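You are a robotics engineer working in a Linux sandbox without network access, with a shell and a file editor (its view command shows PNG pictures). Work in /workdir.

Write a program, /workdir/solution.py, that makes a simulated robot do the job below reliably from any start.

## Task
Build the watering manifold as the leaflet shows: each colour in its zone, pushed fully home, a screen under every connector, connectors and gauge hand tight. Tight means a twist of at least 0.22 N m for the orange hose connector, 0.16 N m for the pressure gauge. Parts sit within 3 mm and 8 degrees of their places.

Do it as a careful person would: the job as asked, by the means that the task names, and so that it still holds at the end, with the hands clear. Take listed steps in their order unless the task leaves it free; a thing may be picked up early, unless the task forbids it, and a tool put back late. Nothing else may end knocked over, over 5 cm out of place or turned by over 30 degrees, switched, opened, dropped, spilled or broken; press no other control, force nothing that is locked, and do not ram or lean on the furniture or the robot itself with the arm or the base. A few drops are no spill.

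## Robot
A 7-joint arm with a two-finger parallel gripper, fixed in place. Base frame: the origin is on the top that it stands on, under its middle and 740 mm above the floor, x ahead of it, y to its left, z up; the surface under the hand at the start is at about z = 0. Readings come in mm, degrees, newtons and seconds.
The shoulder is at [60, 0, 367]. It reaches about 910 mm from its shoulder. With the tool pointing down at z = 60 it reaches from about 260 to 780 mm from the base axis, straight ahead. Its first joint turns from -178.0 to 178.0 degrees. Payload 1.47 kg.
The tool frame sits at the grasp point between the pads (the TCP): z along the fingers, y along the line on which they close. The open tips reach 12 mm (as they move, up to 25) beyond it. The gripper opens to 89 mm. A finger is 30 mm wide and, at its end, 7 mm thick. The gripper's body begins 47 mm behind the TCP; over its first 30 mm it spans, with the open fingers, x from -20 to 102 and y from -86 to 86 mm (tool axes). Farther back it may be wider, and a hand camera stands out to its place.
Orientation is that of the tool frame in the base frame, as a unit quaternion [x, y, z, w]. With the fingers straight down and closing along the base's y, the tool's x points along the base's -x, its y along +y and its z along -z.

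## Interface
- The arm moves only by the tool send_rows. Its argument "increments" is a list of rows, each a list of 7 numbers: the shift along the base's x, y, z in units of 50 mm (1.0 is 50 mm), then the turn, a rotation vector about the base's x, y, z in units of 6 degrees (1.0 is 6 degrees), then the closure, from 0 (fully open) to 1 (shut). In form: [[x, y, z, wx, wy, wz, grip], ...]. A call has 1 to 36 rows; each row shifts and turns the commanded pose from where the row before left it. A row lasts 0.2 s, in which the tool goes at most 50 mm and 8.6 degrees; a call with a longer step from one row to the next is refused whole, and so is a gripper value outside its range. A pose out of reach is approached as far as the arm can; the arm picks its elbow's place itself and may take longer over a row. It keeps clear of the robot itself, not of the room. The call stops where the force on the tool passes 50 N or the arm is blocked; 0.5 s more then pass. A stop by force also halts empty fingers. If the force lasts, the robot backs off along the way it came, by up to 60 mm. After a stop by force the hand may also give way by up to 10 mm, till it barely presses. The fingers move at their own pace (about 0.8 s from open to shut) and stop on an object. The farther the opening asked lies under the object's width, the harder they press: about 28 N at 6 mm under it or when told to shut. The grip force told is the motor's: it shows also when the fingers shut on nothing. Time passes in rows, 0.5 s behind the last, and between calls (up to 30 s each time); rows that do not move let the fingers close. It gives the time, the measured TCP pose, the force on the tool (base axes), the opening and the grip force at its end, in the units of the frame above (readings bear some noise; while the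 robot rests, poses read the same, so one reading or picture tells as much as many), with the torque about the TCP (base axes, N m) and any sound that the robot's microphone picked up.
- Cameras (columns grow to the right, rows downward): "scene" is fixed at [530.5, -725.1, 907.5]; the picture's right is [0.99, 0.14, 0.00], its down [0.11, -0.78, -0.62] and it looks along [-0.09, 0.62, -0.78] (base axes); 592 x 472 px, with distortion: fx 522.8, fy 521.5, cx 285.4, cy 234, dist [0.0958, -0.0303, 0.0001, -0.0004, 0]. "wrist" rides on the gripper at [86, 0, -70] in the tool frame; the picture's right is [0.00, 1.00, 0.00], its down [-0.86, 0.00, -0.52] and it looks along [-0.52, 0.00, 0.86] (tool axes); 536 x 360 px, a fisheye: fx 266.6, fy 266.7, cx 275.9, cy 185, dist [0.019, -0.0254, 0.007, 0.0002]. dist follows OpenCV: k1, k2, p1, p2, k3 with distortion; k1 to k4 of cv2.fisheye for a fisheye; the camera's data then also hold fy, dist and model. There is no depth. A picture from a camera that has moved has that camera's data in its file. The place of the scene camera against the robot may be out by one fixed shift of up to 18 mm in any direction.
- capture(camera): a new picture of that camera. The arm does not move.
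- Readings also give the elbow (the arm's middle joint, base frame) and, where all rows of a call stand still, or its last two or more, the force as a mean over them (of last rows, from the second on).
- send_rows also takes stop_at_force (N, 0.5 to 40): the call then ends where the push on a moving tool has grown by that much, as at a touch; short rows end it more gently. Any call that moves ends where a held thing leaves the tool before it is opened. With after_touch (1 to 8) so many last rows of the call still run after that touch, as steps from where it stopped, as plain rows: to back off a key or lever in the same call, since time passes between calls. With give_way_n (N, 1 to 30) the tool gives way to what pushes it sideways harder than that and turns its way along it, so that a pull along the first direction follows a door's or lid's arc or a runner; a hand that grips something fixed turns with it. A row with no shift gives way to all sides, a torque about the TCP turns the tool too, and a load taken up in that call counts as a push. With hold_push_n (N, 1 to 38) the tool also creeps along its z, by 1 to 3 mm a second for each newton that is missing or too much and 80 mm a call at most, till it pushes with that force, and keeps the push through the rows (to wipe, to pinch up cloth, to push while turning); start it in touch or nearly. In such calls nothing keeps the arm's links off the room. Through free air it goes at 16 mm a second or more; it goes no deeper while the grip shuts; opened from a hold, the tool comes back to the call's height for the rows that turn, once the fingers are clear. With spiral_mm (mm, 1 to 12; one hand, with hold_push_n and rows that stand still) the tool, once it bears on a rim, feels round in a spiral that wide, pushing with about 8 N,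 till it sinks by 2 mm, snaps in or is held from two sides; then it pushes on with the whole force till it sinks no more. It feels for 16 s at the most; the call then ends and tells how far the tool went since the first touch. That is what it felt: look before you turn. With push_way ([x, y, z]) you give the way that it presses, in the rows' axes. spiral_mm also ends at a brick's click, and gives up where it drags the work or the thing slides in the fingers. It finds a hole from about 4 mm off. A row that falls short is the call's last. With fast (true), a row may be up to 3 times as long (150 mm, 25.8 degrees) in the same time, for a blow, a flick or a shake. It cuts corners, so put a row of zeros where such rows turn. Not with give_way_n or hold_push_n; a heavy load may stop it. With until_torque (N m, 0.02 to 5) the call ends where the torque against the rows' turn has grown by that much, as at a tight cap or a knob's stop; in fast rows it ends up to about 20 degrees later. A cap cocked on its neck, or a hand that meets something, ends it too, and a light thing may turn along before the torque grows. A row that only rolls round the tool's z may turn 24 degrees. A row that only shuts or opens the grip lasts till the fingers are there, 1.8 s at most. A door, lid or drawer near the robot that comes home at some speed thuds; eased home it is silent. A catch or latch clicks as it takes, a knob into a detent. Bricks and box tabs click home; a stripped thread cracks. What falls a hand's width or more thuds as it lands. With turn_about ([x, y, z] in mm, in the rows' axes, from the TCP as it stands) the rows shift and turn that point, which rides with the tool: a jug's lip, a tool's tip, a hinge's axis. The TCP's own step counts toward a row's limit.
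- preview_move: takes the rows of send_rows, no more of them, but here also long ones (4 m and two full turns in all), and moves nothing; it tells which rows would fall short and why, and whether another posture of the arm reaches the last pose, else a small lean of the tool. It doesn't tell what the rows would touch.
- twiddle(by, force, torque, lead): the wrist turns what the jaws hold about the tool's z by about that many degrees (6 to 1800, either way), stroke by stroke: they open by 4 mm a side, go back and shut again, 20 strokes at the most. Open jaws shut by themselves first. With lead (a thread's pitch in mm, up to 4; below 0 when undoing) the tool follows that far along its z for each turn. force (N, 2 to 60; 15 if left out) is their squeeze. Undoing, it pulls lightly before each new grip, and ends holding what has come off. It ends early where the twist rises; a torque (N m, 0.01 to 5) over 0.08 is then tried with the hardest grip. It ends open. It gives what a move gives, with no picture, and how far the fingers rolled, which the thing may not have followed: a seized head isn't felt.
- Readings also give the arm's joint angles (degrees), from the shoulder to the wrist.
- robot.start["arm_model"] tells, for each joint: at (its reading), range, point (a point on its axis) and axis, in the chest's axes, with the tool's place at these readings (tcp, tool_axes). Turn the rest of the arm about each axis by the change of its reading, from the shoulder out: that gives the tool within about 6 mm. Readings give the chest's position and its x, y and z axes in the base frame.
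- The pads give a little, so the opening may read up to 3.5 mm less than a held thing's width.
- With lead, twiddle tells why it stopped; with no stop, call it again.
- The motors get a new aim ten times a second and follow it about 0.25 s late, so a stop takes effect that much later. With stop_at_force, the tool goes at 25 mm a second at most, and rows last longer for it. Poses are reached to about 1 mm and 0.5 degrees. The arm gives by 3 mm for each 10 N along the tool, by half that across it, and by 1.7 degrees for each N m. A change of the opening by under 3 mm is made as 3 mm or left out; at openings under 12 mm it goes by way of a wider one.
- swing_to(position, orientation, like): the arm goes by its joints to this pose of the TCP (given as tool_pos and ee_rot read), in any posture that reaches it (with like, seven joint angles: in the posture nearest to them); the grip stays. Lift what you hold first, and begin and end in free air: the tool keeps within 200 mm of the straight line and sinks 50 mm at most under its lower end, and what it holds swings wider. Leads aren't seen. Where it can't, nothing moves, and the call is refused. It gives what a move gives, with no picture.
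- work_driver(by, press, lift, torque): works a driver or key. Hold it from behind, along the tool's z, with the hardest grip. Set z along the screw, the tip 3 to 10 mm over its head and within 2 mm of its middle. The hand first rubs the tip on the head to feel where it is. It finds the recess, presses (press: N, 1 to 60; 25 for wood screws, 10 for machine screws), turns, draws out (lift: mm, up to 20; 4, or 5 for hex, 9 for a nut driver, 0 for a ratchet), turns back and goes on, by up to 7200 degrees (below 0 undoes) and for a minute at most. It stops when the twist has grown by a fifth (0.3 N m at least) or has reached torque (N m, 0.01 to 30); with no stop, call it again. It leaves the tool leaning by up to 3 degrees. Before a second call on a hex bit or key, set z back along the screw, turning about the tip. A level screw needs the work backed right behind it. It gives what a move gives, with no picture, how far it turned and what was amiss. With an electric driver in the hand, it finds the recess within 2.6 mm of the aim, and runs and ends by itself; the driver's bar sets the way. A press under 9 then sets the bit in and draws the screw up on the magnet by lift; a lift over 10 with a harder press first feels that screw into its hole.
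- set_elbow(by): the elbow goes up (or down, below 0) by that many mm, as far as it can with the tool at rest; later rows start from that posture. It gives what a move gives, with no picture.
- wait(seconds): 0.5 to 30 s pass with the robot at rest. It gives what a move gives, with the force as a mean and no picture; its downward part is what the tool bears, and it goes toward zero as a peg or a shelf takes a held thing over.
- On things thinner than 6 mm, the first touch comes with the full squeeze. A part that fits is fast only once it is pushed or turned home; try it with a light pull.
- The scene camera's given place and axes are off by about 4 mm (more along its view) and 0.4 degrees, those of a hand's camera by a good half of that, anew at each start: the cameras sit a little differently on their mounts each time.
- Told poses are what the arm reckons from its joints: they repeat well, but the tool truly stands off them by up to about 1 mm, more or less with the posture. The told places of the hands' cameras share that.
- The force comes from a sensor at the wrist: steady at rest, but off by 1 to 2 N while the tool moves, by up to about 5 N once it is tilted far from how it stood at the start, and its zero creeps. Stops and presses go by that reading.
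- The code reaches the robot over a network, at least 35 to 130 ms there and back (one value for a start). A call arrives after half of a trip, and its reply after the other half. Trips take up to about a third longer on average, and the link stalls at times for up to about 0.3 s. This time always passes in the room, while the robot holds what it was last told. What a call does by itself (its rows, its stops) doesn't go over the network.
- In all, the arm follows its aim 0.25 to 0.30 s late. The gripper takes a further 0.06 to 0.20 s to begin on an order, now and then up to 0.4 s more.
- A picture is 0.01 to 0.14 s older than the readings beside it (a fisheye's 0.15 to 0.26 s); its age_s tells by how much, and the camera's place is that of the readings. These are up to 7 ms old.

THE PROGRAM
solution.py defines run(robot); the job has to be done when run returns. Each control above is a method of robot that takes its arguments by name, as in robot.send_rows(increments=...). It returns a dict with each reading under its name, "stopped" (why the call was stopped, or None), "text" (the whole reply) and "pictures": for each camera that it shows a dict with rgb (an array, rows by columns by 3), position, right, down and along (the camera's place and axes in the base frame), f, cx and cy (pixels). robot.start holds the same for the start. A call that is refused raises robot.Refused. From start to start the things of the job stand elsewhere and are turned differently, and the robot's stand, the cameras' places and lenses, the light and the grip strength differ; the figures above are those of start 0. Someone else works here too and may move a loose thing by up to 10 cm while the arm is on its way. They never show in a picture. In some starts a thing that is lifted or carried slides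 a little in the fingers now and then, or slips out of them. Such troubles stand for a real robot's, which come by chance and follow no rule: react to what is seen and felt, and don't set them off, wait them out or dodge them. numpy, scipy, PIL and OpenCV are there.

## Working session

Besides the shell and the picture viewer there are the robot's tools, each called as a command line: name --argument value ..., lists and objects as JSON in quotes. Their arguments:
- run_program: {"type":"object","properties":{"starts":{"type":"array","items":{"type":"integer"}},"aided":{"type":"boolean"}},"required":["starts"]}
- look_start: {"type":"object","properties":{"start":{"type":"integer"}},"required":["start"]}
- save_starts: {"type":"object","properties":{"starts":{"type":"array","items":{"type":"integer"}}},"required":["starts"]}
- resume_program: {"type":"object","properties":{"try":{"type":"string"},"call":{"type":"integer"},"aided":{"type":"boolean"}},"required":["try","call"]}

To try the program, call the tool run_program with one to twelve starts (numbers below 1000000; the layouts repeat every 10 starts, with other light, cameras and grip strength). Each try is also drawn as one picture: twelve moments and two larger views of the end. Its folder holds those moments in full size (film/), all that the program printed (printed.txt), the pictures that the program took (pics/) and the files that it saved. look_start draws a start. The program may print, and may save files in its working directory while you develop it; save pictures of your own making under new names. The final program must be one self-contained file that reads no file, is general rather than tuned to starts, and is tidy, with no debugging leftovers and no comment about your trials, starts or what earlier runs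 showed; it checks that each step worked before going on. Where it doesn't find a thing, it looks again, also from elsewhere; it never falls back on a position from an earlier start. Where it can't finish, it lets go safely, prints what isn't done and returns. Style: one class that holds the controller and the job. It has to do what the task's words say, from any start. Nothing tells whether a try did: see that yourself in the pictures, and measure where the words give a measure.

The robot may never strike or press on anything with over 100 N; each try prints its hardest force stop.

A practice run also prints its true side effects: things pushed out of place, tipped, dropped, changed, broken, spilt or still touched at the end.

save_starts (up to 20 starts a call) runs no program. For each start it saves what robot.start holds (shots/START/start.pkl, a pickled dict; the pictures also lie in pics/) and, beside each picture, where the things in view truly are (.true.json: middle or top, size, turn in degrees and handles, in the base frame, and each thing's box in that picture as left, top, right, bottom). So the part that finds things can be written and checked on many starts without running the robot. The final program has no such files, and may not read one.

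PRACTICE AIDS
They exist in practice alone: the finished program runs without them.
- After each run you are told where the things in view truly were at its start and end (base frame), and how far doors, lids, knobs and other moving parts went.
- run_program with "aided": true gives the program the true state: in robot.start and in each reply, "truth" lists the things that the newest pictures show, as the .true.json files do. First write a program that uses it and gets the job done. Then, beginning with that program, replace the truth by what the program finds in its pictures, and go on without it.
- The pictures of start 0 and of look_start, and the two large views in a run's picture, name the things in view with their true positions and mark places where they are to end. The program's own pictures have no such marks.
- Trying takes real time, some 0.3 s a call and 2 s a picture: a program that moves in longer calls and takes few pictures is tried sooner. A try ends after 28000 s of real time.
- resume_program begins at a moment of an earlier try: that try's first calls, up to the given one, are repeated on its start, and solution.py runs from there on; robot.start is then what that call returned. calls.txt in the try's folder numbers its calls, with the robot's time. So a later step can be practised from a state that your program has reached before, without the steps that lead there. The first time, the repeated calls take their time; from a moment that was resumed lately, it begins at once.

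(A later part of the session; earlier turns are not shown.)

```bash
cd /workdir && cat src/20_move.py src/25_shapes.py
```

```text
    # ---------------------------------------------------------------- moving

    def note(self, reply):
        """Keeps the readings of a reply."""
        self.reply = reply
        self.pose = shift(*reply["tool_pos"])
        self.pose[:3, :3] = Rotation.from_quat(reply["ee_rot"]).as_matrix()
        self.joints = np.array(reply["joint angles"], float)
        self.force = np.array(reply["contact_force"], float)
        self.twist = reply["torque"][2]
        self.gap = reply["finger_gap"]
        self.heard += str(reply.get("heard", ""))
        if self.held is not None and (self.gap < 4 or "left the tool" in str(reply["stopped"])):
            kind, self.held, self.aim = self.held.kind, None, self.pose.copy()
            raise Setback(f"the {kind} slipped out of the fingers")
        return reply

    def send(self, rows, **options):
        """Sends rows of (shift in mm, turn in degrees); tells why they were stopped, if they were."""
        rows = np.asarray(rows, float).reshape(-1, 6)
        for first in range(0, len(rows), 36):
            part = rows[first:first + 36]
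            increments = [[*(row[:3] / 50).tolist(), *(row[3:] / 6).tolist(), self.closure] for row in part]
            reply = self.note(self.robot.send_rows(increments=increments, **options))
            for row in part:
                place = self.aim[:3, 3] + row[:3]
                self.aim = turn(row[3:]) @ self.aim
                self.aim[:3, 3] = place
            if reply["stopped"] or options.keys() - {"stop_at_force"} or np.abs(self.aim - self.pose).max() > 4:
                self.aim = self.pose.copy()
            if reply["stopped"]:
                return reply["stopped"]
        return None

    @staticmethod
    def between(start, end):
        """The shift and turn from one pose to another."""
        spin = Rotation.from_matrix(end[:3, :3] @ start[:3, :3].T).as_rotvec(degrees=True)
        return np.r_[end[:3, 3] - start[:3, 3], spin]

    def line(self, *poses, step=35.0, **options):
        """Straight moves through the poses."""
        rows, last = [], self.aim
        for pose in poses:
            change = self.between(last, pose)
            count = int(max(np.linalg.norm(change[:3]) / step, np.linalg.norm(change[3:]) / min(7.5, step))) + 1
            rows += [change / count] * count
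            last = pose
        return self.send(rows, **options)

    def glide(self, *poses, step=35.0):
        """Straight moves through free air."""
        stopped = self.line(*poses, step=step)
        if stopped:
            raise Setback(stopped)

    def trim(self, pose):
        """Takes up what the arm is left short of a pose that it was sent to."""
        for _ in range(2):
            change = self.between(self.pose, pose)
            if np.linalg.norm(change[:3]) < 0.45 and np.linalg.norm(change[3:]) < 0.35:
                return
            self.send([np.clip(change, -4, 4)])

    def open_to(self, gap):
        closure = float(np.clip(1 - gap / self.FULL_GAP, 0, 1))
        if closure != self.closure:
            self.closure = closure
            self.send(np.zeros((3, 6)))

    def riding(self, gap=None):
        """Balls for all that rides with the tool: body, fingers and the held part."""
        balls = [self.HAND_BALLS, self.finger_balls(self.gap if gap is None else gap)]
        if self.held is not None and gap is None:
            balls.append(self.part_balls(self.held.kind, self.in_hand))
        return np.vstack(balls)

    def follow(self, joints, ways):
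        """The postures (n, m, 7) that the arm goes through along ways of poses (n, m, 4, 4), and which work."""
        track, good = [], np.ones(len(joints), bool)
        for k in range(ways.shape[1]):
            ahead, reached = self.solve(ways[:, k], joints, steps=6, settle=False)
            good &= reached & (np.abs(ahead - joints).max(1) < 25)
            joints = ahead
            track.append(joints)
        return np.stack(track, 1), good

    def strain(self, joints):
        """How awkward postures are: near the joints' limits, near a singularity, or twisted."""
        margin = np.minimum(joints - self.low, self.high - joints)
        least = np.linalg.svd(self.jacobian(*self.links(joints)), compute_uv=False)[:, -1]
        return ((np.maximum(0, 30 - margin) / 12) ** 2).sum(1) + (np.maximum(0, 0.25 - least) / 0.09) ** 2 \
            + (joints[:, 2] / 80) ** 2 + (joints[:, 4] / 130) ** 4 + (np.minimum(0, joints[:, 1] + 30) / 40) ** 2

    def choose(self, ways, costs, start=None, count=40):
        """Of ways (n, m, 4, 4) that suit the hand, the one that suits the arm best: cost, index, first posture."""
        start = self.joints if start is None else start
        solids, best = self.solids(), None
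        order = np.argsort(costs)
        order = order[np.isfinite(np.asarray(costs)[order])]
        for first in range(0, min(len(order), 12 * count), count):
            if best is not None and best[0] < costs[order[first]] + 2.5:
                break
            index = np.repeat(order[first:first + count], 12)
            wrist = ways[index, 0, :3, 3] - 250 * ways[index, 0, :3, 2] - self.joint_points[0]
            seeds = self.random.normal([0, 10, 0, 115, 0, 45, 0], [10, 20, 30, 20, 55, 45, 90], (len(index), 7))
            seeds[:, 0] += heading(wrist.T) - 0.7 * seeds[:, 2]
            seeds[::12] = start
            joints, good = self.solve(ways[index, 0], np.clip(seeds, self.low + 15, self.high - 15))
            index, joints = index[good], joints[good]
            if not len(index):
                continue
            track, good = self.follow(joints, ways[index])
            flat = track.reshape(-1, 7)
            room = self.arm_room(flat, solids).reshape(len(index), -1).min(1)
            total = np.asarray(costs)[index] + self.strain(flat).reshape(len(index), -1).max(1) \
                + (np.maximum(0, 50 - room) / 20) ** 2 + np.linalg.norm(joints - start, axis=1) / 200
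            total[~good | (room < 10)] = np.inf
            k = np.argmin(total)
            if np.isfinite(total[k]) and (best is None or total[k] < best[0]):
                best = total[k], index[k], joints[k]
        return best

    def go(self, ways, costs):
        """Swings to the start of the best of the ways, and returns that way."""
        best = self.choose(ways, costs)
        if best is None:
            raise Setback("the arm cannot get there")
        self.travel(best[2])
        return ways[best[1]]

    def route(self, goal):
        """Postures to swing through on the way to a goal, clear of all that is known."""
        solids, balls = self.solids(), self.riding()

        def room(joints):
            return np.minimum(self.arm_room(joints, solids), self.hand_room(self.links(joints)[1], balls, solids))

        ends = np.array([self.joints, goal])
        end_room, end_tools = room(ends), self.links(ends)[1]

        def clear(a, b):
            joints = a + np.linspace(0, 1, int(np.abs(b - a).max() / 3) + 3)[:, None] * (b - a)
            away = np.abs(joints[:, None] - ends).max(2)
            return np.all(room(joints) >= np.minimum(40, (end_room - 3 + 0.5 * away).min(1)))

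        if clear(*ends):
            return [goal]
        lifted = np.array([shift(z=z) @ tool for z in (60, 130, 220) for tool in end_tools])
        lifted = self.solve(lifted, np.tile(ends, (3, 1)), steps=15)[0]
        for spread in (15, 30, 55):
            picks = self.random.integers(0, 3, (2, 70))
            mix = self.random.random((70, 1))
            nodes = mix * lifted[2 * picks[0]] + (1 - mix) * lifted[2 * picks[1] + 1]
            nodes[20:] += self.random.normal(0, spread, (50, 7))
            nodes = np.clip(nodes, self.low + 22, self.high - 22)
            nodes = np.vstack([ends, lifted, nodes[(room(nodes) > 50) & (self.strain(nodes) < 8)]])
            cost = np.linalg.norm(nodes[:, None] - nodes, axis=2) + 30
            checked = {}
            for _ in range(400):
                length, before = dijkstra(cost, indices=1, return_predecessors=True)
                if not np.isfinite(length[0]):
                    break
                path = [0]
                while path[-1] != 1:
                    path.append(before[path[-1]])
                for a, b in zip(path, path[1:]):
                    if (a, b) not in checked:
                        checked[a, b] = checked[b, a] = clear(nodes[a], nodes[b])
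                    if not checked[a, b]:
                        cost[a, b] = cost[b, a] = 0
                        break
                else:
                    return list(nodes[path[1:]])
        raise Setback("no clear way for the arm")

    def travel(self, goal):
        """Swings the arm to a posture, and plans anew if it ends up in another one."""
        for _ in range(5):
            if all(self.swing_in_legs(posture) for posture in self.route(goal)):
                return
        raise Setback("the arm does not take the planned posture")

    def swing_in_legs(self, posture, depth=0):
        """Goes straight in the joints, in legs over which the tool neither bows out nor sinks far."""
        start, share = self.joints, np.linspace(0, 1, 9)[:, None]
        path = self.links(start + share * (posture - start))[1][:, :3, 3]
        bow = np.linalg.norm(path - path[0] - share * (path[-1] - path[0]), axis=1).max()
        sink = min(path[0, 2], path[-1, 2]) - path[:, 2].min()
        if np.abs(posture - start).max() < 110 and bow < 120 and sink < 25:
            try:
                return self.swing(posture)
            except self.robot.Refused:
                pass
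        return depth < 4 and all(self.swing_in_legs(part, depth + 1) for part in ((start + posture) / 2, posture))

    def swing(self, posture):
        tool = self.links(posture[None])[1][0]
        reply = self.note(self.robot.swing_to(position=tool[:3, 3].tolist(), like=posture.tolist(),
                                              orientation=Rotation.from_matrix(tool[:3, :3]).as_quat().tolist()))
        self.aim = self.pose.copy() if reply["stopped"] else tool
        if reply["stopped"]:
            raise Setback(reply["stopped"])
        return np.abs(self.joints - posture).max() < 20

    # ---------------------------------------------------------------- the things

    def shape(self, colour, height, bodies, grips, tilts, rolls=(0,)):
        """A kind of thing made of round bodies, each with the x of its axis and a profile.

        A profile runs from the middle below, up the wall, to the middle on top, as (radius, height,
        colour of the next stretch). Grips are stretches (from, to, radius) that the pads can hold.
        The thing can rest at each of the tilts, rolled about its axis by any of the rolls.
        """
        skin, cylinders, profiles = [], [], []
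        for x, profile in bodies:
            corners = np.array([p[:2] for p in profile], float)
            colours = np.array([self.COLOURS.index(p[2]) for p in profile[:-1]])
            normals = unit(np.diff(corners, axis=0))[:, ::-1] * [1, -1]
            profiles.append(SimpleNamespace(x=x, corners=corners, colours=colours, normals=normals))
            for a, b, (out, up), paint in zip(corners, corners[1:], normals, colours):
                area = np.pi * (a[0] + b[0]) * np.linalg.norm(b - a)
                count = max(int(area / (1.1 * corners[:, 0].max() + 6)), 8)
                r, s = (a + (np.arange(count)[:, None] + 0.5) / count * (b - a)).T
                cos, sin = np.cos(2.39996 * np.arange(count)), np.sin(2.39996 * np.arange(count))
                skin.append(np.stack(np.broadcast_arrays(x + r * cos, r * sin, s, out * cos, out * sin, up,
                                                         area * r / r.sum(), paint), 1))
                steps = np.linspace(a, b, int(abs(b[0] - a[0]) / 2) + 2) if b[1] > a[1] else []
                cylinders += [(x, p[1], q[1], max(p[0], q[0])) for p, q in zip(steps, steps[1:])]
        skin = np.vstack(skin)
        main = profiles[0]
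        return SimpleNamespace(points=skin[:, :3], normals=skin[:, 3:6], areas=skin[:, 6], colours=skin[:, 7].astype(int),
                               colour=self.COLOURS.index(colour), height=height, profiles=profiles, cylinders=cylinders, grips=grips, tilts=tilts, rolls=rolls,
                               length=main.corners[-1, 1], radius=main.corners[:, 0].max(),
                               middle=np.average(skin[:, :3], 0, skin[:, 6]) * Z)

    def learn_shapes(self):
        shapes = self.shapes = {}
        for c, length in self.RISERS.items():
            tube = [(0, 0, None), (10.7, 0, c), (13.2, 0, c), (13.2, length, c), (10.7, length, None), (0, length, None)]
            shapes[c + " riser"] = self.shape(c, 13, [(0, tube)], [(0, length, 13.3)], (90, 0))
        for c in self.VALVES:
            body = [(0, 0, None), (14.3, 0, c), (16.8, 0, c), (16.8, 19, c), (19.3, 26.7, c), (19.3, 40.3, c),
                    (14.4, 52.3, c), (12.7, 52.3, c), (12.7, 65.8, c), (9, 65.8, None), (0, 65.8, None)]
            handle = [(0, 18.3, "black"), (4.7, 18.3, "black"), (4.7, 50.4, "black"), (0, 50.4, None)]
            shapes[c + " valve"] = self.shape(c, 18, [(0, body), (29.5, handle)], [(0, 19, 16.8), (25, 42, 19.4), (53, 66, 13)],
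                                              (90, 0, 180), (60, 100, 140, 180, 220, 260, 300))
        c = "orange"
        nut = [(0, 0, None), (13, 0, c), (15.8, 0, c), (16.5, 1, c), (16.5, 15.4, c), (9.9, 17.3, c), (9.9, 22.2, c),
               (7.7, 22.2, c), (7.7, 39, c), (6.8, 40.1, c), (4.2, 40.1, None), (0, 40.1, None)]
        shapes["connector"] = self.shape(c, 15, [(0, nut)], [(0, 15.5, 17.3), (23, 40, 8)], (0, 90, 111, 180))
        cone = [(0, 0, None), (3.6, 0, None), (7.7, 15.8, "red"), (12.2, 15.8, "red"), (12.2, 18.2, "red"),
                (7, 18.2, "black"), (0, 18.2, None)]
        shapes["screen"] = self.shape("red", 17, [(0, cone)], [(13, 18, 12.4), (2, 11, 6.5)], (0, 61, 180))
        c = "black"
        case = [(0, 0, None), (6.5, 0, None), (6.5, 11, None), (8, 11, None), (8, 22.2, c), (23.7, 22.2, c), (23.7, 38, c),
                (24.9, 39, c), (24.9, 42.5, c), (22.9, 42.5, "white"), (0, 42.5, None)]
        shapes["gauge"] = self.shape("white", 42, [(0, case)], [(22, 42.5, 24.7)], (0, 52, 90, 180))

    def rest(self, shape, tilt, roll=0.0):
        """The pose of a thing that rests at a tilt with its middle over the origin."""
        pose = turn(Y, tilt) @ turn(Z, roll) @ shift(*-shape.middle)
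        return shift(z=-self.lowest(shape, pose)) @ pose

    @staticmethod
    def lowest(shape, pose):
        level = np.hypot(pose[2, 0], pose[2, 1])
        return min((pose[2, 3] + pose[2, 0] * p.x + pose[2, 2] * p.corners[:, 1] - level * p.corners[:, 0]).min()
                   for p in shape.profiles)

    def part_solids(self, kind, pose):
        return [self.solid(pose @ shift(x, 0, (low + high) / 2), (0, 0, (high - low) / 2), radius)
                for x, low, high, radius in self.shapes[kind].cylinders]

    def part_balls(self, kind, pose):
        """Balls that fill a part."""
        return np.array([[*apply(pose, (x, 0, s)), radius] for x, low, high, radius in self.shapes[kind].cylinders
                         for s in np.linspace(low, high, int((high - low) / radius) + 3)[1:-1]])

    def fixtures(self):
        """What stands on the bench besides the parts and may hide them, as solids."""
        at, solid = self.manifold, self.solid
        things = [solid(at @ shift(z=35) @ turn(Y, 90), (0, 0, 187), 18.5)]
        things += [solid(at @ shift(x, 0, self.RIM / 2), (0, 0, self.RIM / 2), 17.5) for x in self.PORTS]
        things += [solid(at @ shift(x, self.LABEL_Y, 14), (31, 11, 1.2)) for x in self.PORTS]
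        things += [solid(at @ shift(x, -120, 12.5), (0, 0, 12.5), 10.5) for x in (-100, -50, 0, 80)]
        for x, y, half in ((0, 131, 235), (-760, 150, 245)):  # the leaflet, and a chart like it
            things.append(solid(at @ shift(x, y) @ turn(X, -26.8) @ shift(0, 4, 148), (half, 4, 150)))
            things.append(solid(at @ shift(x, y + 100), (half, 96, 3)))
        return things + self.stand()

    def stand(self):
        """The robot's own plate, pedestal, pole and column."""
        return [self.solid(shift(0, 52, 85), (137, 185, 16)), self.solid(shift(z=35), (0, 0, 35), 135),
                self.solid(shift(-90, 180, 500), (0, 0, 500), 40), self.solid(shift(60, 0, 170), (0, 0, 70), 60)]

    def solids(self, without=None):
        """All that the arm keeps clear of: table, wall, boards, tubes, what lies off the table, fixtures and parts."""
        if self.manifold is None:
            return self.stand() + [self.solid(shift(z=-500), (3e3, 3e3, 700))]
        at, solid = self.manifold, self.solid
        things = [solid(at @ shift(z=-500), (3e3, 3e3, 500)), solid(at @ shift(0, 850), (3e3, 500, 3e3)),
                  solid(at @ shift(0, 0, 7.5), (186, 51, 7.5)), solid(at @ shift(0, -120, 3), (136, 26, 3)),
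                  solid(at @ shift(-390, 22, 6), (53, 175, 7)), solid(at @ shift(-770, 0, 38), (295, 150, 38)),
                  solid(at @ shift(1295), (1e3, 1e3, 2)), solid(at @ shift(1420), (1e3, 1e3, 45))]
        for part in self.loose + self.fitted:
            if part is not without:
                things += self.part_solids(part.kind, part.pose)
        return things + self.fixtures()
```

```bash
cd /workdir && cat src/30_see.py src/40_find.py
```

```text
    # ---------------------------------------------------------------- seeing

    def view(self, picture, mount=np.eye(4)):
        """A picture with its camera, and for each colour how surely (-1 to 1) each pixel has it."""
        told = shift(*picture["position"])
        told[:3, :3] = Rotation.from_matrix(np.array([picture[k] for k in ("right", "down", "along")]).T).as_matrix()
        rgb = np.asarray(picture["rgb"], np.float32)[..., :3]
        log = np.log(cv2.GaussianBlur(rgb, (0, 0), 0.6) + 8)
        tint = np.dstack([log[..., 0] - log[..., 1], log[..., 2] - log[..., 1], log.mean(2)])
        wood = np.array([0.16, -0.28, 4.95])
        for within in (0.15, 0.1, 0.07, 0.07):
            like = tint[::3, ::3][(np.linalg.norm(tint[::3, ::3, :2] - wood[:2], axis=2) < within) & (tint[::3, ::3, 2] > 4)]
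            wood = np.median(like, 0) if len(like) > 300 else wood
        u, v, light = np.moveaxis(tint - (wood - [0.15, -0.28, 0]).astype(np.float32), 2, 0)
        strength, hue = np.hypot(u, v), np.degrees(np.arctan2(v, u))
        maps = [np.minimum((strength - least) / 0.1, (within - np.abs(wrap(hue - centre))) / 6)
                for centre, within, least in self.HUES.values()]
        plain = (0.18 - strength) / 0.05
        maps += [np.minimum(plain, (light + 0.25) / 0.2), np.minimum(plain, (0.52 - np.abs(light + 0.47)) / 0.15),
                 np.maximum(np.minimum(plain, (-0.5 - light) / 0.15), np.minimum((-0.85 - light) / 0.15, (0.45 - strength) / 0.1)),
                 (0.17 - np.hypot(u - 0.17, v + 0.33)) / 0.05, np.zeros_like(u)]
        colours = np.clip(maps, -1, 1)
        colours[:, [0, -1]] = colours[:, :, [0, -1]] = 0
        return SimpleNamespace(rgb=rgb, colours=colours, told=told, pose=told @ mount, lens=picture,
                               hidden=np.pad(np.zeros(np.subtract(u.shape, 2), bool), 1, constant_values=True))

    def look(self):
        """A picture from the hand at rest."""
        self.note(self.robot.wait(seconds=0.5))
        view = self.view(self.robot.capture(camera="wrist")["pictures"]["wrist"], self.mount)
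        view.tool, view.gap, view.joints = self.pose, self.gap, self.joints
        return view

    @staticmethod
    def project(view, points):
        lens, k = view.lens, view.lens["dist"]
        q = (points - view.pose[:3, 3]) @ view.pose[:3, :3]
        r = np.hypot(q[..., 0], q[..., 1]) + 1e-9
        off_axis = np.arctan2(r, q[..., 2])
        if lens["model"] == "fisheye":
            t, k = np.minimum(off_axis, 1.5), k[::-1]
        else:
            t, k = np.tan(np.minimum(off_axis, 0.85)), [k[4], k[1], k[0]]
        return q[..., :2] * (t * np.polyval([*k, 1], t * t) / r)[..., None] * [lens["f"], lens["fy"]] + [lens["cx"], lens["cy"]]

    @staticmethod
    def cells(view, pixels):
        """The rows and columns of pixels, kept inside the picture."""
        height, width = view.hidden.shape
        return np.clip(pixels[..., 1] + 0.5, 0, height - 1).astype(int), np.clip(pixels[..., 0] + 0.5, 0, width - 1).astype(int)

    def hide(self, view, bench=True):
        """Leaves out of a view the robot and, with bench, all but the bare table and the loose parts."""
        around = np.radians(np.arange(0, 360, 15))
        ring = np.stack([np.cos(around), np.sin(around), 0 * around], 1)
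        square = np.clip(ring * np.sqrt(2), -1, 1)
        arm = np.c_[self.arm_balls(view.joints[None])[0][0], self.ball_radius][:12]
        fingers = np.vstack([self.finger_balls(view.gap), self.HAND_BALLS[5:8]])
        mask = np.zeros(view.hidden.shape, np.uint8)
        outlines = []
        if bench:
            for margin, height in ((0, 0), (45, 20)):
                table = apply(self.manifold, square * [328 + margin, 365 + margin, 0] + [-38, -68, height])
                mask = cv2.fillPoly(np.ones_like(mask), [self.project(view, table).round().astype(np.int32)], 0)
                view.colours[len(self.HUES):, mask > 0] = 0  # the floor and the tubes are grey and white too
            for solid in self.fixtures() + [s for part in self.fitted for s in self.part_solids(part.kind, part.pose)]:
                points = square * solid[12:15] + ring * solid[15] + np.linspace(-1, 1, 7)[:, None, None] * solid[14] * Z
                outlines.append(apply(inverse(np.r_[solid[:12], 0, 0, 0, 1].reshape(4, 4)), points.reshape(-1, 3)))
        for *centre, radius in np.vstack([arm, np.c_[apply(view.tool, fingers[:, :3]), fingers[:, 3] + 2]]):
            outlines.append(centre + radius * np.vstack([ring, ring[:, [2, 0, 1]], ring[:, [1, 2, 0]]]))
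        for points in outlines:
            if angle(points - view.pose[:3, 3], view.pose[:3, 2]).min() < 75:
                cv2.fillConvexPoly(mask, cv2.convexHull(self.project(view, points).round().astype(np.int32)), 1)
        view.hidden |= cv2.dilate(mask, np.ones((3, 3))).astype(bool) | (view.rgb.max(2) < 4)
        view.colours[:, view.hidden] = 0
        return view

    def cover(self, shape, poses, views):
        """For each pose: the area over which the views show the thing's colours less that over
        which they show others, and the area in sight."""
        shown = in_sight = 0
        points = shape.points
        for view in views:
            rays = unit((view.pose[:3, 3] - poses[:, None, :3, 3]) @ poses[:, :3, :3] - points)
            areas = np.maximum((rays * shape.normals).sum(2), 0) * shape.areas
            for body in shape.profiles if len(shape.profiles) > 1 else []:  # one body may hide the other
                along = ((body.x * X - points) * rays)[..., :2].sum(2) / (1.0001 - rays[..., 2] ** 2)
                areas[(along > 0) & self.within(body, points + along[..., None] * rays, -0.5)] = 0
            rows, columns = self.cells(view, self.project(view, apply(poses, points)))
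            shown += (areas * view.colours[shape.colours, rows, columns]).sum(1)
            in_sight += (areas * ~view.hidden[rows, columns] * (shape.colours < len(self.COLOURS) - 1)).sum(1)
        return shown / len(views), in_sight / len(views)

    def search(self, shape, poses, views, freedoms):
        """The pose that suits the views best, by trying the poses and ever smaller moves of the best."""
        for scale in (1, 0.7, 0.45, 0.3, 0.15, 0.08):
            best = poses[np.argsort(-self.cover(shape, poses, views)[0])[:2 + int(6 * scale)]]
            poses = [moved(pose, apply(pose, shape.middle), self.random.normal(0, scale, (22, len(freedoms(pose)))) @ freedoms(pose))
                     for pose in best]
            poses = np.vstack([best, *poses])
        return poses[np.argmax(self.cover(shape, poses, views)[0])]

    def likeness(self, shape, pose, views):
        """How well (1 at best) the views show the thing there, and no more of its colour around it."""
        shown, area = self.cover(shape, pose[None], views)
        spill = []
        for view in views:
            inner, outer = (cv2.fillConvexPoly(np.zeros(view.hidden.shape, np.uint8), cv2.convexHull(
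                self.project(view, apply(pose, shape.points + grow * shape.normals)).round().astype(np.int32)), 1)
                for grow in (2.5, 10))
            spill += [0, *view.colours[shape.colour][(outer > inner) & ~view.hidden].clip(0)]
        return float(shown[0] / (area[0] + shape.areas.sum() / 60) - 1.5 * np.mean(spill))

    @staticmethod
    def within(body, points, margin):
        return np.hypot(points[..., 0] - body.x, points[..., 1]) < np.interp(points[..., 2], *body.corners.T[::-1], -99, -99) + margin

    def outline(self, shape, eye):
        """Points on the edges of a thing as seen from an eye in its frame, the edges' directions and colours."""
        found = []
        for body in shape.profiles:
            ex, ey, ez = eye - body.x * X
            toward, away = np.arctan2(ey, ex), np.hypot(ex, ey)
            for k, ((r, s), (out, up), colour) in enumerate(zip(body.corners, body.normals, body.colours)):
                if r > 0:  # the ring between two stretches, where they part in colour or one faces away
                    around = np.linspace(0, 2 * np.pi, int(2.5 * r) + 8, endpoint=False)
                    before, after = (n[0] * (away * np.cos(around - toward) - r) + n[1] * (ez - s) > 0 for n in body.normals[k - 1:k + 1])
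                    keep = (before != after) | (before & (colour != body.colours[k - 1]))
                    colours = np.where(before & after, min(colour, body.colours[k - 1]), np.where(after, colour, body.colours[k - 1]))
                    cos, sin = np.cos(around), np.sin(around)
                    found.append(np.stack(np.broadcast_arrays(body.x + r * cos, r * sin, s, -sin, cos, 0, colours), 1)[keep])
                rise = body.corners[k + 1] - body.corners[k]
                side = (r - up / out * (ez - s)) / (away + 1e-9) if out > 0.3 else 1
                if abs(side) < 1:  # the two lines along which the wall turns away
                    r, s = (body.corners[k] + np.linspace(0, 1, int(rise[1] / 2.5) + 3)[1:-1, None] * rise).T
                    for around in toward + np.arccos(side) * np.array([1, -1]):
                        cos, sin = np.cos(around), np.sin(around)
                        found.append(np.stack(np.broadcast_arrays(body.x + r * cos, r * sin, s, -up * cos, -up * sin, out, colour), 1))
        found = np.vstack(found)
        sight = found[:, None, :3] + unit(eye - found[:, None, :3]) * np.geomspace(1, 60, 14)[:, None]
        for body in shape.profiles:
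            clear = ~self.within(body, sight, -0.3).any(1)
            found, sight = found[clear], sight[clear]
        return found[:, :3], found[:, 3:6], found[:, 6].astype(int)

    def edges(self, view, points, directions, colours, reach, channels):
        """Looks across each point's edge for the steepest change: its pixel, the way across, and a weight."""
        pixels = self.project(view, points)
        across = unit(self.project(view, points + 0.1 * directions) - pixels)[:, ::-1] * [1, -1]
        steps = np.arange(-reach - 1.5, reach + 1.6, 0.5)
        strips = (pixels[:, None] + steps[:, None] * across[:, None]).astype(np.float32)
        values = cv2.remap(view.rgb, strips[..., 0], strips[..., 1], cv2.INTER_LINEAR) @ channels
        slope = np.linalg.norm(values[:, 4:] - values[:, :-4], axis=2)
        peaks = (slope[:, 1:-1] >= np.maximum(slope[:, :-2], slope[:, 2:])) * slope[:, 1:-1] * np.exp(-0.5 * (steps[3:-3] / reach) ** 2)
        best = peaks.argmax(1)
        before, top, after = (slope[np.arange(len(best)), best + k] for k in range(3))
        offset = steps[3:-3][best] + np.clip(0.25 * (after - before) / (2 * top - before - after + 1e-6), -0.3, 0.3)
        pixels = pixels + offset[:, None] * across
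        beside = self.cells(view, pixels[:, None] + np.array([-2.5, -1.5, 1.5, 2.5])[:, None] * across[:, None])
        valid = (view.colours[(colours[:, None], *beside)].max(1) > 0) & ~view.hidden[beside].any(1)
        return pixels, across, valid * np.clip((peaks.max(1) - 8) / 25, 0, 1)

    def adjust(self, pixels_of, edges, start, tolerance):
        """The parameters, each about 1 in size, that put the model's pixels on the edges found."""
        found, across, weight = (np.concatenate(column) for column in zip(*edges))

        def misfit(x):
            error = weight * ((pixels_of(x) - found) * across).sum(1) / tolerance
            return np.r_[0.6 * error / np.sqrt(1 + error ** 2 / 4), x]

        return least_squares(misfit, start, method="lm", x_scale=0.1, max_nfev=12 * len(start) + 12, xtol=1e-4).x

    def refine(self, shape, pose, views, freedoms):
        """Fits the thing's outline to the edges in the views, moving it by the freedoms (k, 6) alone."""
        centre, x = apply(pose, shape.middle), np.zeros(len(freedoms))
        channels = np.array([[0.2, 0.2, 0.2], [1, -1, 0], [0.5, 0.5, -1]], np.float32).T
        for reach in (4, 3, 2, 1.5):
            now = moved(pose, centre, x @ freedoms)
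            lines = [self.outline(shape, apply(inverse(now), view.pose[:3, 3])) for view in views]
            edges = [self.edges(view, apply(now, points), directions @ now[:3, :3].T, colours, reach, channels)
                     for view, (points, directions, colours) in zip(views, lines)]

            def pixels_of(x):
                trial = moved(pose, centre, x @ freedoms)
                return np.vstack([self.project(view, apply(trial, line[0])) for view, line in zip(views, lines)])

            x = self.adjust(pixels_of, edges, x, reach / 5)
        return moved(pose, centre, x @ freedoms)

    def peaks(self, views, colours, frame, reach, size, count):
        """Places on the level of a frame, within reach of its origin, where the views show most of the colours."""
        step = max(size / 4, reach / 300)
        along = np.arange(-reach, reach, step)
        points = apply(frame, np.stack([*grid(along, along), np.zeros(len(along) ** 2)], 1))
        total = weights = 0
        for view in views:
            cells = self.cells(view, self.project(view, points))
            weight = ~view.hidden[cells] / ((points - view.pose[:3, 3]) ** 2).sum(1) ** 2
            total += weight * view.colours[colours].max(0)[cells].clip(0)
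            weights += weight
        share = cv2.GaussianBlur((total / (weights + 1e-20)).reshape(len(along), -1), (0, 0), size / step / 2)
        top = ((share >= cv2.dilate(share, np.ones((9, 9)))) & (share > 0.08)).ravel()
        return points[top][np.argsort(-share.ravel()[top])[:count]]

    # ---------------------------------------------------------------- finding the manifold

    def aim_camera(self, point, distance, unlike=(), rolled=None):
        """Takes the camera to where it sees a point, if it can from another side than the views unlike."""
        slant, around, roll = grid((8, 22, 36, 50), np.arange(0, 360, 45), np.arange(0, 360, 30))
        cameras = shift(*point) @ turn(Z, around) @ turn(Y, slant) @ turn(Z, roll - around) @ shift(z=distance) @ turn(X, 170)
        tools, sights = cameras @ inverse(self.camera), cameras[:, :3, 3] - point
        solids = self.solids()
        blocked = self.distance(point + unit(sights)[:, None] * np.arange(55, distance, 10)[:, None], 0, solids) < 15
        costs = (slant / 30) ** 2 + (angle(tools[:, :3, 2], -Z) / 45) ** 2 + 6 * blocked
        for view in unlike:
            costs += np.maximum(0, 35 - angle(sights, view.pose[:3, 3] - point)) / 5
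        if rolled is not None:
            costs += np.abs(wrap(roll - rolled)) / 20
        room = self.hand_room(tools, self.riding(), solids)
        self.go(tools[:, None], np.where((room > 25) & (self.spare_reach(tools) > 8), costs + np.maximum(0, 50 - room) / 15, np.inf))
        return self.look()

    def spot_manifold(self, views):
        """Looks for the row of labels in front of the white pipe: how well it is seen, and its frame."""
        marks = [(x + 23 + dx, self.LABEL_Y + dy, self.LABEL_Z, colour, 1.2)
                 for x, colour in zip(self.PORTS, self.VALVES) for dx in (-2, 2) for dy in (-3, 3)]
        marks += [(x + dx, self.LABEL_Y + dy, self.LABEL_Z, "wood", 0.5) for x in self.PORTS for dx in (-40, 40) for dy in (-6, 6)]
        marks += [(x, y, 0, "wood", 0.5) for x in range(-160, 161, 40) for y in (-65, -80)]
        marks += [(x, y, 45, "white", 0.6) for x in range(-170, 171, 20) for y in (-8, 4)]
        shape = SimpleNamespace(points=np.array([m[:3] for m in marks], float), normals=np.tile(Z, (len(marks), 1)),
                                colours=np.array([self.COLOURS.index(m[3]) for m in marks]),
                                areas=np.array([m[4] for m in marks]), profiles=[], middle=np.zeros(3))
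        poses = [shift(*place) @ turn(Z, np.arange(0, 360, 3)) @ shift(-x - 23, -self.LABEL_Y, -self.LABEL_Z)
                 for x, colour in zip(self.PORTS, self.VALVES)
                 for place in self.peaks(views, [self.COLOURS.index(colour)], shift(z=self.LABEL_Z), 900, 8, 25)]
        if not poses:
            return 0.0, None
        pose = self.search(shape, np.vstack(poses), views, lambda pose: np.diag([3, 3, 0, 0, 0, 1.5]))
        shown, area = self.cover(shape, pose[None], views)
        return shown[0] / (area[0] + 5), pose

    def find_manifold(self):
        """First roughly, from the scene camera or with the hand turned about; then from close by."""
        for attempt in range(8):
            views = [self.view(self.robot.capture(camera="scene")["pictures"]["scene"]), self.look()]
            seen, pose = max((self.spot_manifold([view]) for view in views), key=lambda found: found[0])
            if seen > 0.4:
                self.manifold = pose
                seen, pose = self.spot_manifold([self.aim_camera(apply(pose, (0, -50, 0)), 360)])
                if seen > 0.4:
                    self.manifold = pose
                    return
            self.manifold = None
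            self.glide(self.aim @ turn(Z, self.random.uniform(-120, 120) / 2 - self.joints[6] / 2) @ shift(z=-15))
        raise Setback("the manifold is not to be seen")

    def calibrate(self, views):
        """Fits the manifold's place and the camera's seat on the hand to the labels' edges in all views."""
        rim = [(x + dx, dy, 1, 0) for x in self.PORTS for dx in range(-25, 14, 4) for dy in (-10.1, 10.1)]
        rim += [(x, dy, 0, 1) for x in (*np.subtract(self.PORTS, 30.2), self.PORTS[3] + 30.2) for dy in range(-6, 7, 2)]
        points = np.array([(x, self.LABEL_Y + dy, self.LABEL_Z) for x, dy, _, _ in rim])
        directions = np.array([(ax, ay, 0) for _, _, ax, ay in rim], float)
        colours = np.full(len(points), self.COLOURS.index("wood"))
        warmth = np.array([[1], [0], [-1]], np.float32)
        rough, x = self.manifold, np.zeros(10)

        def pixels_of(x):
            self.mount = moved(np.eye(4), np.zeros(3), x[:6] * [2, 2, 2, 0.3, 0.3, 0.3])
            self.manifold = moved(rough, rough[:3, 3], np.r_[x[6:9] * [10, 10, 3], 0, 0, 3 * x[9]])
            for view in views:
                view.pose = view.told @ self.mount
            return np.vstack([self.project(view, apply(self.manifold, points)) for view in views])

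        for reach in (7, 6, 5, 4, 3, 2, 1.5):
            pixels_of(x)
            edges = [self.edges(view, apply(self.manifold, points), directions @ self.manifold[:3, :3].T, colours, reach, warmth)
                     for view in views]
            x = self.adjust(pixels_of, edges, x, reach / 3)
        found, across, weight = (np.concatenate(column) for column in zip(*edges))
        error = np.abs(((pixels_of(x) - found) * across).sum(1))
        if (weight * (error < 1.5)).sum() < 250:
            raise Setback("the labels are not seen well enough")
        return np.average(error, weights=weight), (weight * (error < 1.5)).sum()
```

```bash
cd /workdir && cat src/45_survey.py src/50_hold.py
```

```text
    def survey(self):
        """Measures the manifold from four sides, with the hand turned four ways, and finds the parts."""
        self.find_manifold()
        views = []
        for x, rolled in ((-60, 0), (60, 90), (60, 180), (-60, 270)):
            views.append(self.aim_camera(apply(self.manifold, (x, self.LABEL_Y, 15)), 210, views, rolled))
        views += [self.aim_camera(apply(self.manifold, (x, y, 0)), 330) for x, y in self.BENCH]
        views = [self.hide(view, bench=False) for view in views]
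        self.manifold = self.spot_manifold(views)[1]
        self.calibrate(views)
        self.discover([self.hide(view) for view in views])

    # ---------------------------------------------------------------- finding the parts

    def middle(self, part):
        return apply(part.pose, self.shapes[part.kind].middle)

    def ground(self, place):
        """The point under a place on the table, the holder or the board."""
        x, y, _ = apply(inverse(self.manifold), place)
        height = 15 if abs(x) < 185 and abs(y) < 50 else 6 if abs(x) < 135 and abs(y + 120) < 25 else 0
        return apply(self.manifold, (x, y, height))

    def best_views(self, place, views):
        """The up to three views that show a place best."""
        around = place + np.stack(grid((-20, 0, 20), (-20, 0, 20), (0,)), 1)
        worth = np.array([np.mean(~view.hidden[self.cells(view, self.project(view, around))]) ** 2
                          / np.linalg.norm(view.pose[:3, 3] - place) for view in views])
        return [views[k] for k in np.argsort(-worth)[:3] if worth[k] >= 0.35 * worth.max()]

    def freedoms(self, pose, level):
        """The ways in which a resting thing's pose is uncertain, by how much; with level, those along the table."""
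        ways = [[*4 * X, 0, 0, 0], [*4 * Y, 0, 0, 0], [0, 0, 0, *8 * Z], [0, 0, 0, *12 * pose[:3, 2]]]
        return np.array(ways if level else ways + [[*1.5 * Z, 0, 0, 0], [0, 0, 0, *2 * X], [0, 0, 0, *2 * Y]])

    def identify(self, kind, place, views):
        """A part of a kind, resting near a place in the way that suits the views best."""
        shape, found, odds = self.shapes[kind], [], []
        for tilt in shape.tilts:
            for roll in shape.rolls if tilt % 180 else (0,):
                headings = np.arange(0, 360, 20) if tilt % 180 or len(shape.rolls) > 1 else np.zeros(1)
                poses = shift(*self.ground(place)) @ turn(Z, headings) @ self.rest(shape, tilt, roll)
                found.append(self.search(shape, poses, views, lambda pose: self.freedoms(pose, True)))
                odds.append(1.0 if tilt == shape.tilts[0] else 0.9)
        pose = found[np.argmax(self.cover(shape, np.array(found), views)[0] * odds)]
        return SimpleNamespace(kind=kind, pose=pose, likeness=self.likeness(shape, pose, views), tries=0)

    def polish(self, part, views):
        """Fits a resting part to the edges in the views; its height and tilt too, if they differ enough."""
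        shape, place = self.shapes[part.kind], self.middle(part)
        level = max(angle(view.pose[:3, 3] - place, views[0].pose[:3, 3] - place) for view in views) < 20
        pose = self.refine(shape, part.pose, views, self.freedoms(part.pose, level))
        rolls = np.arange(-45, 46, 3)
        lows = np.array([self.lowest(shape, pose @ turn(Z, roll)) for roll in rolls]) - self.manifold[2, 3]
        part.pose = pose @ turn(Z, rolls[np.argmin(np.abs(rolls) - 9 * np.minimum(lows + 1, 0))])  # no handle in the table
        part.likeness = self.likeness(shape, part.pose, views)
        return part

    def wanted(self, kind):
        """How many parts of a kind are neither fitted, nor held, nor known to lie somewhere."""
        known = self.loose + self.fitted + [self.held] * (self.held is not None)
        return (3 if kind in ("screen", "connector") else 1) - sum(part.kind == kind for part in known)

    def discover(self, views):
        """Looks in the views for the parts that are missing."""
        def free(kind, place):
            return all(self.distance(place[None, None], 0, self.part_solids(part.kind, part.pose))[0] > 0.5 * self.shapes[kind].radius
                       for part in self.loose)

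        candidates = []
        for kind, shape in self.shapes.items():
            if self.wanted(kind):
                level = self.manifold @ shift(-40, -60, shape.height)
                for place in self.peaks(views, [shape.colour], level, 430, 2 * shape.radius, 4 + self.wanted(kind)):
                    if free(kind, place):
                        candidates.append(self.identify(kind, place, self.best_views(place, views)))
        for part in sorted(candidates, key=lambda part: -part.likeness):
            if part.likeness > 0.3 and self.wanted(part.kind) and free(part.kind, self.middle(part)):
                self.loose.append(part)

    def gone(self, part, view):
        """Whether a view shows a part's place well, but not the part."""
        shape = self.shapes[part.kind]
        shown, area = self.cover(shape, part.pose[None], [view])
        near = np.linalg.norm(view.pose[:3, 3] - self.middle(part)) < 300
        return near and area[0] > shape.areas[shape.colours == shape.colour].sum() / 9 and shown[0] < 0.25 * area[0]

    def forget(self, part):
        self.loose = [other for other in self.loose if other is not part]
        self.fitted = [other for other in self.fitted if other is not part]

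    def update(self, view):
        """Follows the loose parts that have been moved; one that is not seen again keeps its old place."""
        gone = [part for part in self.loose if self.gone(part, view)]
        for part in gone:
            self.forget(part)
        if gone:
            self.discover([view])
        for part in gone:
            if self.wanted(part.kind):
                self.loose.append(part)
        return view

    def hunt(self, kind, near):
        """Looks for a missing part: about where it was last, then all over the bench, each time from new sides."""
        spots = [(*apply(inverse(self.manifold), near)[:2], 300)] * 2
        spots += [(x, y, 320) for x, y in self.BENCH]
        spots += [(x, y, 230) for x in (-300, -150, 0, 150, 260) for y in (90, -90, -280)]
        views = []
        for x, y, distance in spots:
            try:
                views.append(self.hide(self.aim_camera(apply(self.manifold, (x, y, 0)), distance, views[-1:])))
            except Setback:
                continue
            self.discover(views[-1:])
            if any(part.kind == kind for part in self.loose):
                return
        raise Setback(f"the {kind} is nowhere to be seen")

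    def examine(self, kind):
        """Measures a loose part of a kind from two sides."""
        place = self.pose[:3, 3]
        for _ in range(6):
            if not any(part.kind == kind for part in self.loose):
                self.hunt(kind, place)
            part = min((part for part in self.loose if part.kind == kind),
                       key=lambda part: abs(apply(inverse(self.manifold), self.middle(part))[1] - 30) + 200 * part.tries)
            place, views = self.middle(part), []
            for distance in (200, 180):
                views.append(self.hide(self.aim_camera(place, distance, views)))
                if self.gone(part, views[-1]):
                    break
            else:
                found = self.polish(self.identify(kind, place, views), views)
                if found.likeness > 0.3 and not any(self.gone(found, view) for view in views):
                    part.pose = found.pose
                    self.update(views[-1])
                    return part
            self.forget(part)
            self.discover(views[-1:])
        raise Setback(f"the {kind} cannot be made out")

    # ---------------------------------------------------------------- taking and setting down

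    def holds(self, kind, to_fit):
        """Poses of the tool on a part, all closing along the part's y; the widths gripped, and costs."""
        shape, poses, widths, costs = self.shapes[kind], [], [], []
        limit = 165 if not to_fit else 0 if kind in self.THREADS else 45 if kind == "screen" else 90
        for k, (low, high, radius) in enumerate(shape.grips[:1] if limit < 90 else shape.grips):
            short = high - low < 10
            s, depth, lean, off = grid(np.linspace(low, high, int((high - low) / 8) + 2), (0, 2, 4, 6, 9, 13, 17),
                                       np.arange(-limit, limit + 1, 15), (0, -5, 5, -9, 9) if short else (0,))
            tip = self.tip(2 * radius)
            tools = shift(z=s) @ turn(Y, 180 - lean) @ shift(off, 0, depth - tip)
            axis = apply(inverse(tools), np.arange(low + 0.5, high)[:, None] * Z)
            on_pad = (np.abs(axis[..., 0]) < 13.5) & (np.abs(axis[..., 2] - tip + 16.5) < 14)
            contact = on_pad.sum(1)
            aside = np.abs((axis[..., 0] * on_pad).sum(1)) / np.maximum(contact, 1)
            good = contact >= min(8, 0.7 * (high - low))
            poses.append(tools[good])
            widths.append(np.full(good.sum(), 2 * radius))
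            costs.append((np.maximum(0, min(20, high - low) - contact) / 3 + (aside / 6) ** 2 + 4 * short * k)[good])
        return np.vstack(poses), np.concatenate(widths), np.concatenate(costs)

    def way_costs(self, ways, width, opening, solids):
        """What ways (n, m, 4, 4) cost on which the hand passes open, and holds a width at the middle pose:
        the less room and reach are left and the more it leans, the more."""
        tools = ways[:, ways.shape[1] // 2]
        lean, reach = angle(tools[:, :3, 2], -Z), self.spare_reach(ways).min(1)
        costs = (lean / 45) ** 2 + 2 * np.maximum(0, -tools[:, 2, 0]) + np.maximum(0, 40 - reach) / 10
        room = np.where((lean < 100) & (reach > 2), 6.0, 0)
        open_hand = np.vstack([np.add(self.HAND_BALLS, [0, 0, 0, 4]), self.finger_balls(opening)])
        for poses, balls in [(tools, self.finger_balls(width)), *((poses, open_hand) for poses in ways.swapaxes(0, 1))]:
            left = room > 0.8
            if left.any():
                room[left] = np.minimum(room[left], self.hand_room(poses[left], balls, solids, 6.0))
        return np.where(room > 0.8, costs + (6 - room) ** 2 / 8, np.inf)

    @staticmethod
    def way_to_take(tools):
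        return np.stack([tools @ shift(z=-60), tools @ shift(z=-25), tools, shift(z=15) @ tools, shift(z=45) @ tools], 1)

    @staticmethod
    def way_to_put(tools):
        return np.stack([shift(z=45) @ tools, tools, tools @ shift(z=-40)], 1)

    def plan_grasp(self, part, seats, seat_costs, to_fit):
        """The best grasp from which a part can go to one of the seats: the way of the tool, the posture
        at its start, the part's pose in the hand, the width gripped and the opening. None if there is none."""
        shape, solids = self.shapes[part.kind], self.solids(without=part)
        own = self.part_solids(part.kind, part.pose)
        holds, widths, costs = self.holds(part.kind, to_fit)
        poses = [part.pose] + [part.pose @ shift(z=shape.length) @ turn(Y, 180)] * ("riser" in part.kind)
        turns = np.vstack([pose @ turn(Z, heading(pose[2]) + np.arange(0, 360, 10)) for pose in poses])
        options = []
        for width in np.unique(widths):
            index = np.flatnonzero(widths == width)
            onward = self.way_costs(self.way_to_put((seats[::3] @ holds[index, None]).reshape(-1, 4, 4)), width, width + 10, solids)
            costs[index] += (onward.reshape(len(index), -1) + seat_costs[::3]).min(1)
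            index, about = grid(index[np.isfinite(costs[index])], np.arange(len(turns)))
            tools = turns[about] @ holds[index]
            keep = np.flatnonzero((tools[:, 2, 2] < -0.3) & (self.spare_reach(tools) > 2))
            for balls, things, least in ((self.finger_balls(width), solids, 0.8), (self.riding(width + 1), own, -0.3)):
                keep = keep[self.hand_room(tools[keep], balls, things, 1.0) > least] if len(keep) else keep
            for spare, extra in ((16, 0), (10, 0.7), (6, 2)) if len(keep) else ():
                ways = self.way_to_take(tools[keep])
                total = costs[index[keep]] + extra + self.way_costs(ways, width, width + spare, solids)
                total[self.hand_room(ways[:, 1], self.riding(width + spare), own, 2.0) < 1.5] = np.inf
                options += [(c, k, a, width + spare) for c, k, a in zip(total, index[keep], about[keep]) if np.isfinite(c)]
        best_of = {}
        for option in sorted(options):
            best_of.setdefault((option[2], round(heading(holds[option[1], ::2, 2]))), option)
        if not best_of:
            return None
        total, index, about, openings = (np.array(column) for column in zip(*best_of.values()))
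        ways = self.way_to_take(turns[about] @ holds[index])
        for _ in range(6):
            best = self.choose(ways, total)
            if best is None:
                return None
            _, k, posture = best
            onward, width = self.way_to_put(seats @ holds[index[k]]), widths[index[k]]
            if self.choose(onward, self.way_costs(onward, width, width + 10, solids) + seat_costs, posture):
                return ways[k], posture, inverse(ways[k, 2]) @ poses[about[k] // 36], width, openings[k]
            total[angle(holds[index, :3, 2], holds[index[k], :3, 2]) < 1] = np.inf
        return None

    def grasp(self, part, plan):
        """Comes over a part, makes sure of its place, takes it and lifts it."""
        way, posture, in_hand, width, opening = plan
        shape = self.shapes[part.kind]
        part.tries += 1
        self.open_to(opening)
        self.travel(posture)
        self.trim(way[0])
        view = self.hide(self.look())
        if self.gone(part, view):
            self.forget(part)
            self.discover([view])
            raise Setback(f"the {part.kind} has been moved")
        self.update(view)
        change = self.refine(shape, part.pose, [view], self.freedoms(part.pose, True)[:2] / 6) @ inverse(part.pose)
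        way = change @ way
        if self.hand_room(way[:3], self.riding(opening), self.solids(without=part)).min() < -1 or np.abs(change[:2, 3]).max() > 3:
            raise Setback(f"things have changed around the {part.kind}")
        self.retreat = way[0]
        if self.line(way[1], step=10, stop_at_force=4) or self.line(way[2] @ shift(z=-2), step=3, stop_at_force=4):
            raise Setback(f"the fingers met something on their way to the {part.kind}")
        self.line(way[2], step=1, stop_at_force=4)
        self.open_to(0)
        if not (width - 4.5 < self.gap < width + 3 or part.kind == "screen" and 5 < self.gap < width):
            self.open_to(opening)
            raise Setback(f"the fingers did not shut on the {part.kind} as they should")
        self.forget(part)
        self.held, self.in_hand, self.width = part, inverse(self.pose) @ way[2] @ in_hand, width
        self.in_hand = shift(y=-apply(self.in_hand, shape.middle)[1]) @ self.in_hand
        self.retreat = None
        self.glide(way[3], way[4], step=12)

    def see_held(self):
        """Measures how the part lies in the fingers, in which it may have slid."""
        shape, view = self.shapes[self.held.kind], self.hide(self.look(), bench=False)
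        pose = self.pose @ self.in_hand
        ways = np.zeros((4, 6))
        ways[:2, :3] = self.pose[:3, ::2].T[:2]
        ways[2:, 3:] = self.pose[:3, 1], pose[:3, 2]
        slid = self.search(shape, pose[None], [view], lambda _: 5 * ways)
        (before, after), area = self.cover(shape, np.array([pose, slid]), [view])
        if after > before + 0.12 * area[0]:
            pose = self.refine(shape, slid, [view], 3 * ways)
        self.in_hand = inverse(self.pose) @ self.refine(shape, pose, [view], ways * [[0.7], [0.7], [0.5], [2]])

    def carry(self, seats, seat_costs, turning=0):
        """Brings the held part over the best of the seats, from which the tool can turn it by so many
        degrees. Returns the tool's pose with the part seated."""
        for _ in range(3):
            ways = self.way_to_put(seats @ inverse(self.in_hand))
            costs = self.way_costs(ways, self.width, self.width + 10, self.solids()) + seat_costs
            spins = seats[:, None] @ turn(Z, -np.arange(0, turning + 1, 20)) @ inverse(self.in_hand)
            best = self.choose(np.concatenate([ways[:, :1], spins] + [ways[:, 2:]] * (not turning), 1), costs)
            if best is None:
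                break
            self.travel(best[2])
            self.see_held()
            tool = seats[best[1]] @ inverse(self.in_hand)
            if np.abs(self.between(ways[best[1], 1], tool)).max() < 3:
                return tool
        raise Setback(f"the {self.held.kind} cannot be brought to its place as it is held")

    def let_go(self):
        """Opens the fingers and draws them back; the part is taken to stay where it is."""
        part, self.held = self.held, None
        part.pose = self.pose @ self.in_hand
        self.retreat = self.pose @ shift(z=-40)
        self.open_to(self.width + 10)
        self.back_off()
        return part

    def back_off(self):
        if self.retreat is not None:
            retreat, self.retreat = self.retreat, None
            self.glide(retreat, step=15)

    def resting_places(self, kind):
        """Poses in which a part can be set down on a free spot of the table, and their costs."""
        x, y = grid(np.arange(-280, 231, 30), np.arange(-360, -150, 30))
        spots = apply(self.manifold, np.stack([x, y, 0 * x], 1))
        room = self.distance(spots[:, None] + [0, 0, 25], -25, self.solids()[1:])
        spot = spots[np.argmax(room - np.abs(np.linalg.norm(spots, axis=1) - 480) / 8)]
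        shape, seats, costs = self.shapes[kind], [], []
        for tilt in shape.tilts:
            rolls = (0,) if tilt % 180 == 0 else (60, 300) if "valve" in kind else range(0, 360, 30)
            seats += [shift(*spot) @ turn(Z, np.arange(0, 360, 40)) @ self.rest(shape, tilt, roll) for roll in rolls]
            costs += [0 if tilt == shape.tilts[0] else 8 + tilt / 10] * 9 * len(rolls)
        return np.vstack(seats), np.array(costs)

    def set_down(self):
        """Sets the held part down on a free spot of the table."""
        tool = self.carry(*self.resting_places(self.held.kind))
        self.glide(shift(z=12) @ tool)
        self.line(shift(z=-5) @ tool, step=1, stop_at_force=2)
        self.loose.append(self.let_go())

    def fetch(self, kind, seats):
        """Takes a part so that it can be fitted. One that lies too awkwardly is first set down better."""
        for _ in range(4):
            part = self.examine(kind)
            plan = self.plan_grasp(part, seats, np.zeros(len(seats)), to_fit=True)
            if plan:
                return self.grasp(part, plan)
            plan = self.plan_grasp(part, *self.resting_places(kind), to_fit=False)
            if not plan:
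                part.tries += 1
                break
            self.grasp(part, plan)
            self.set_down()
        raise Setback(f"there is no way to take the {kind}")
```

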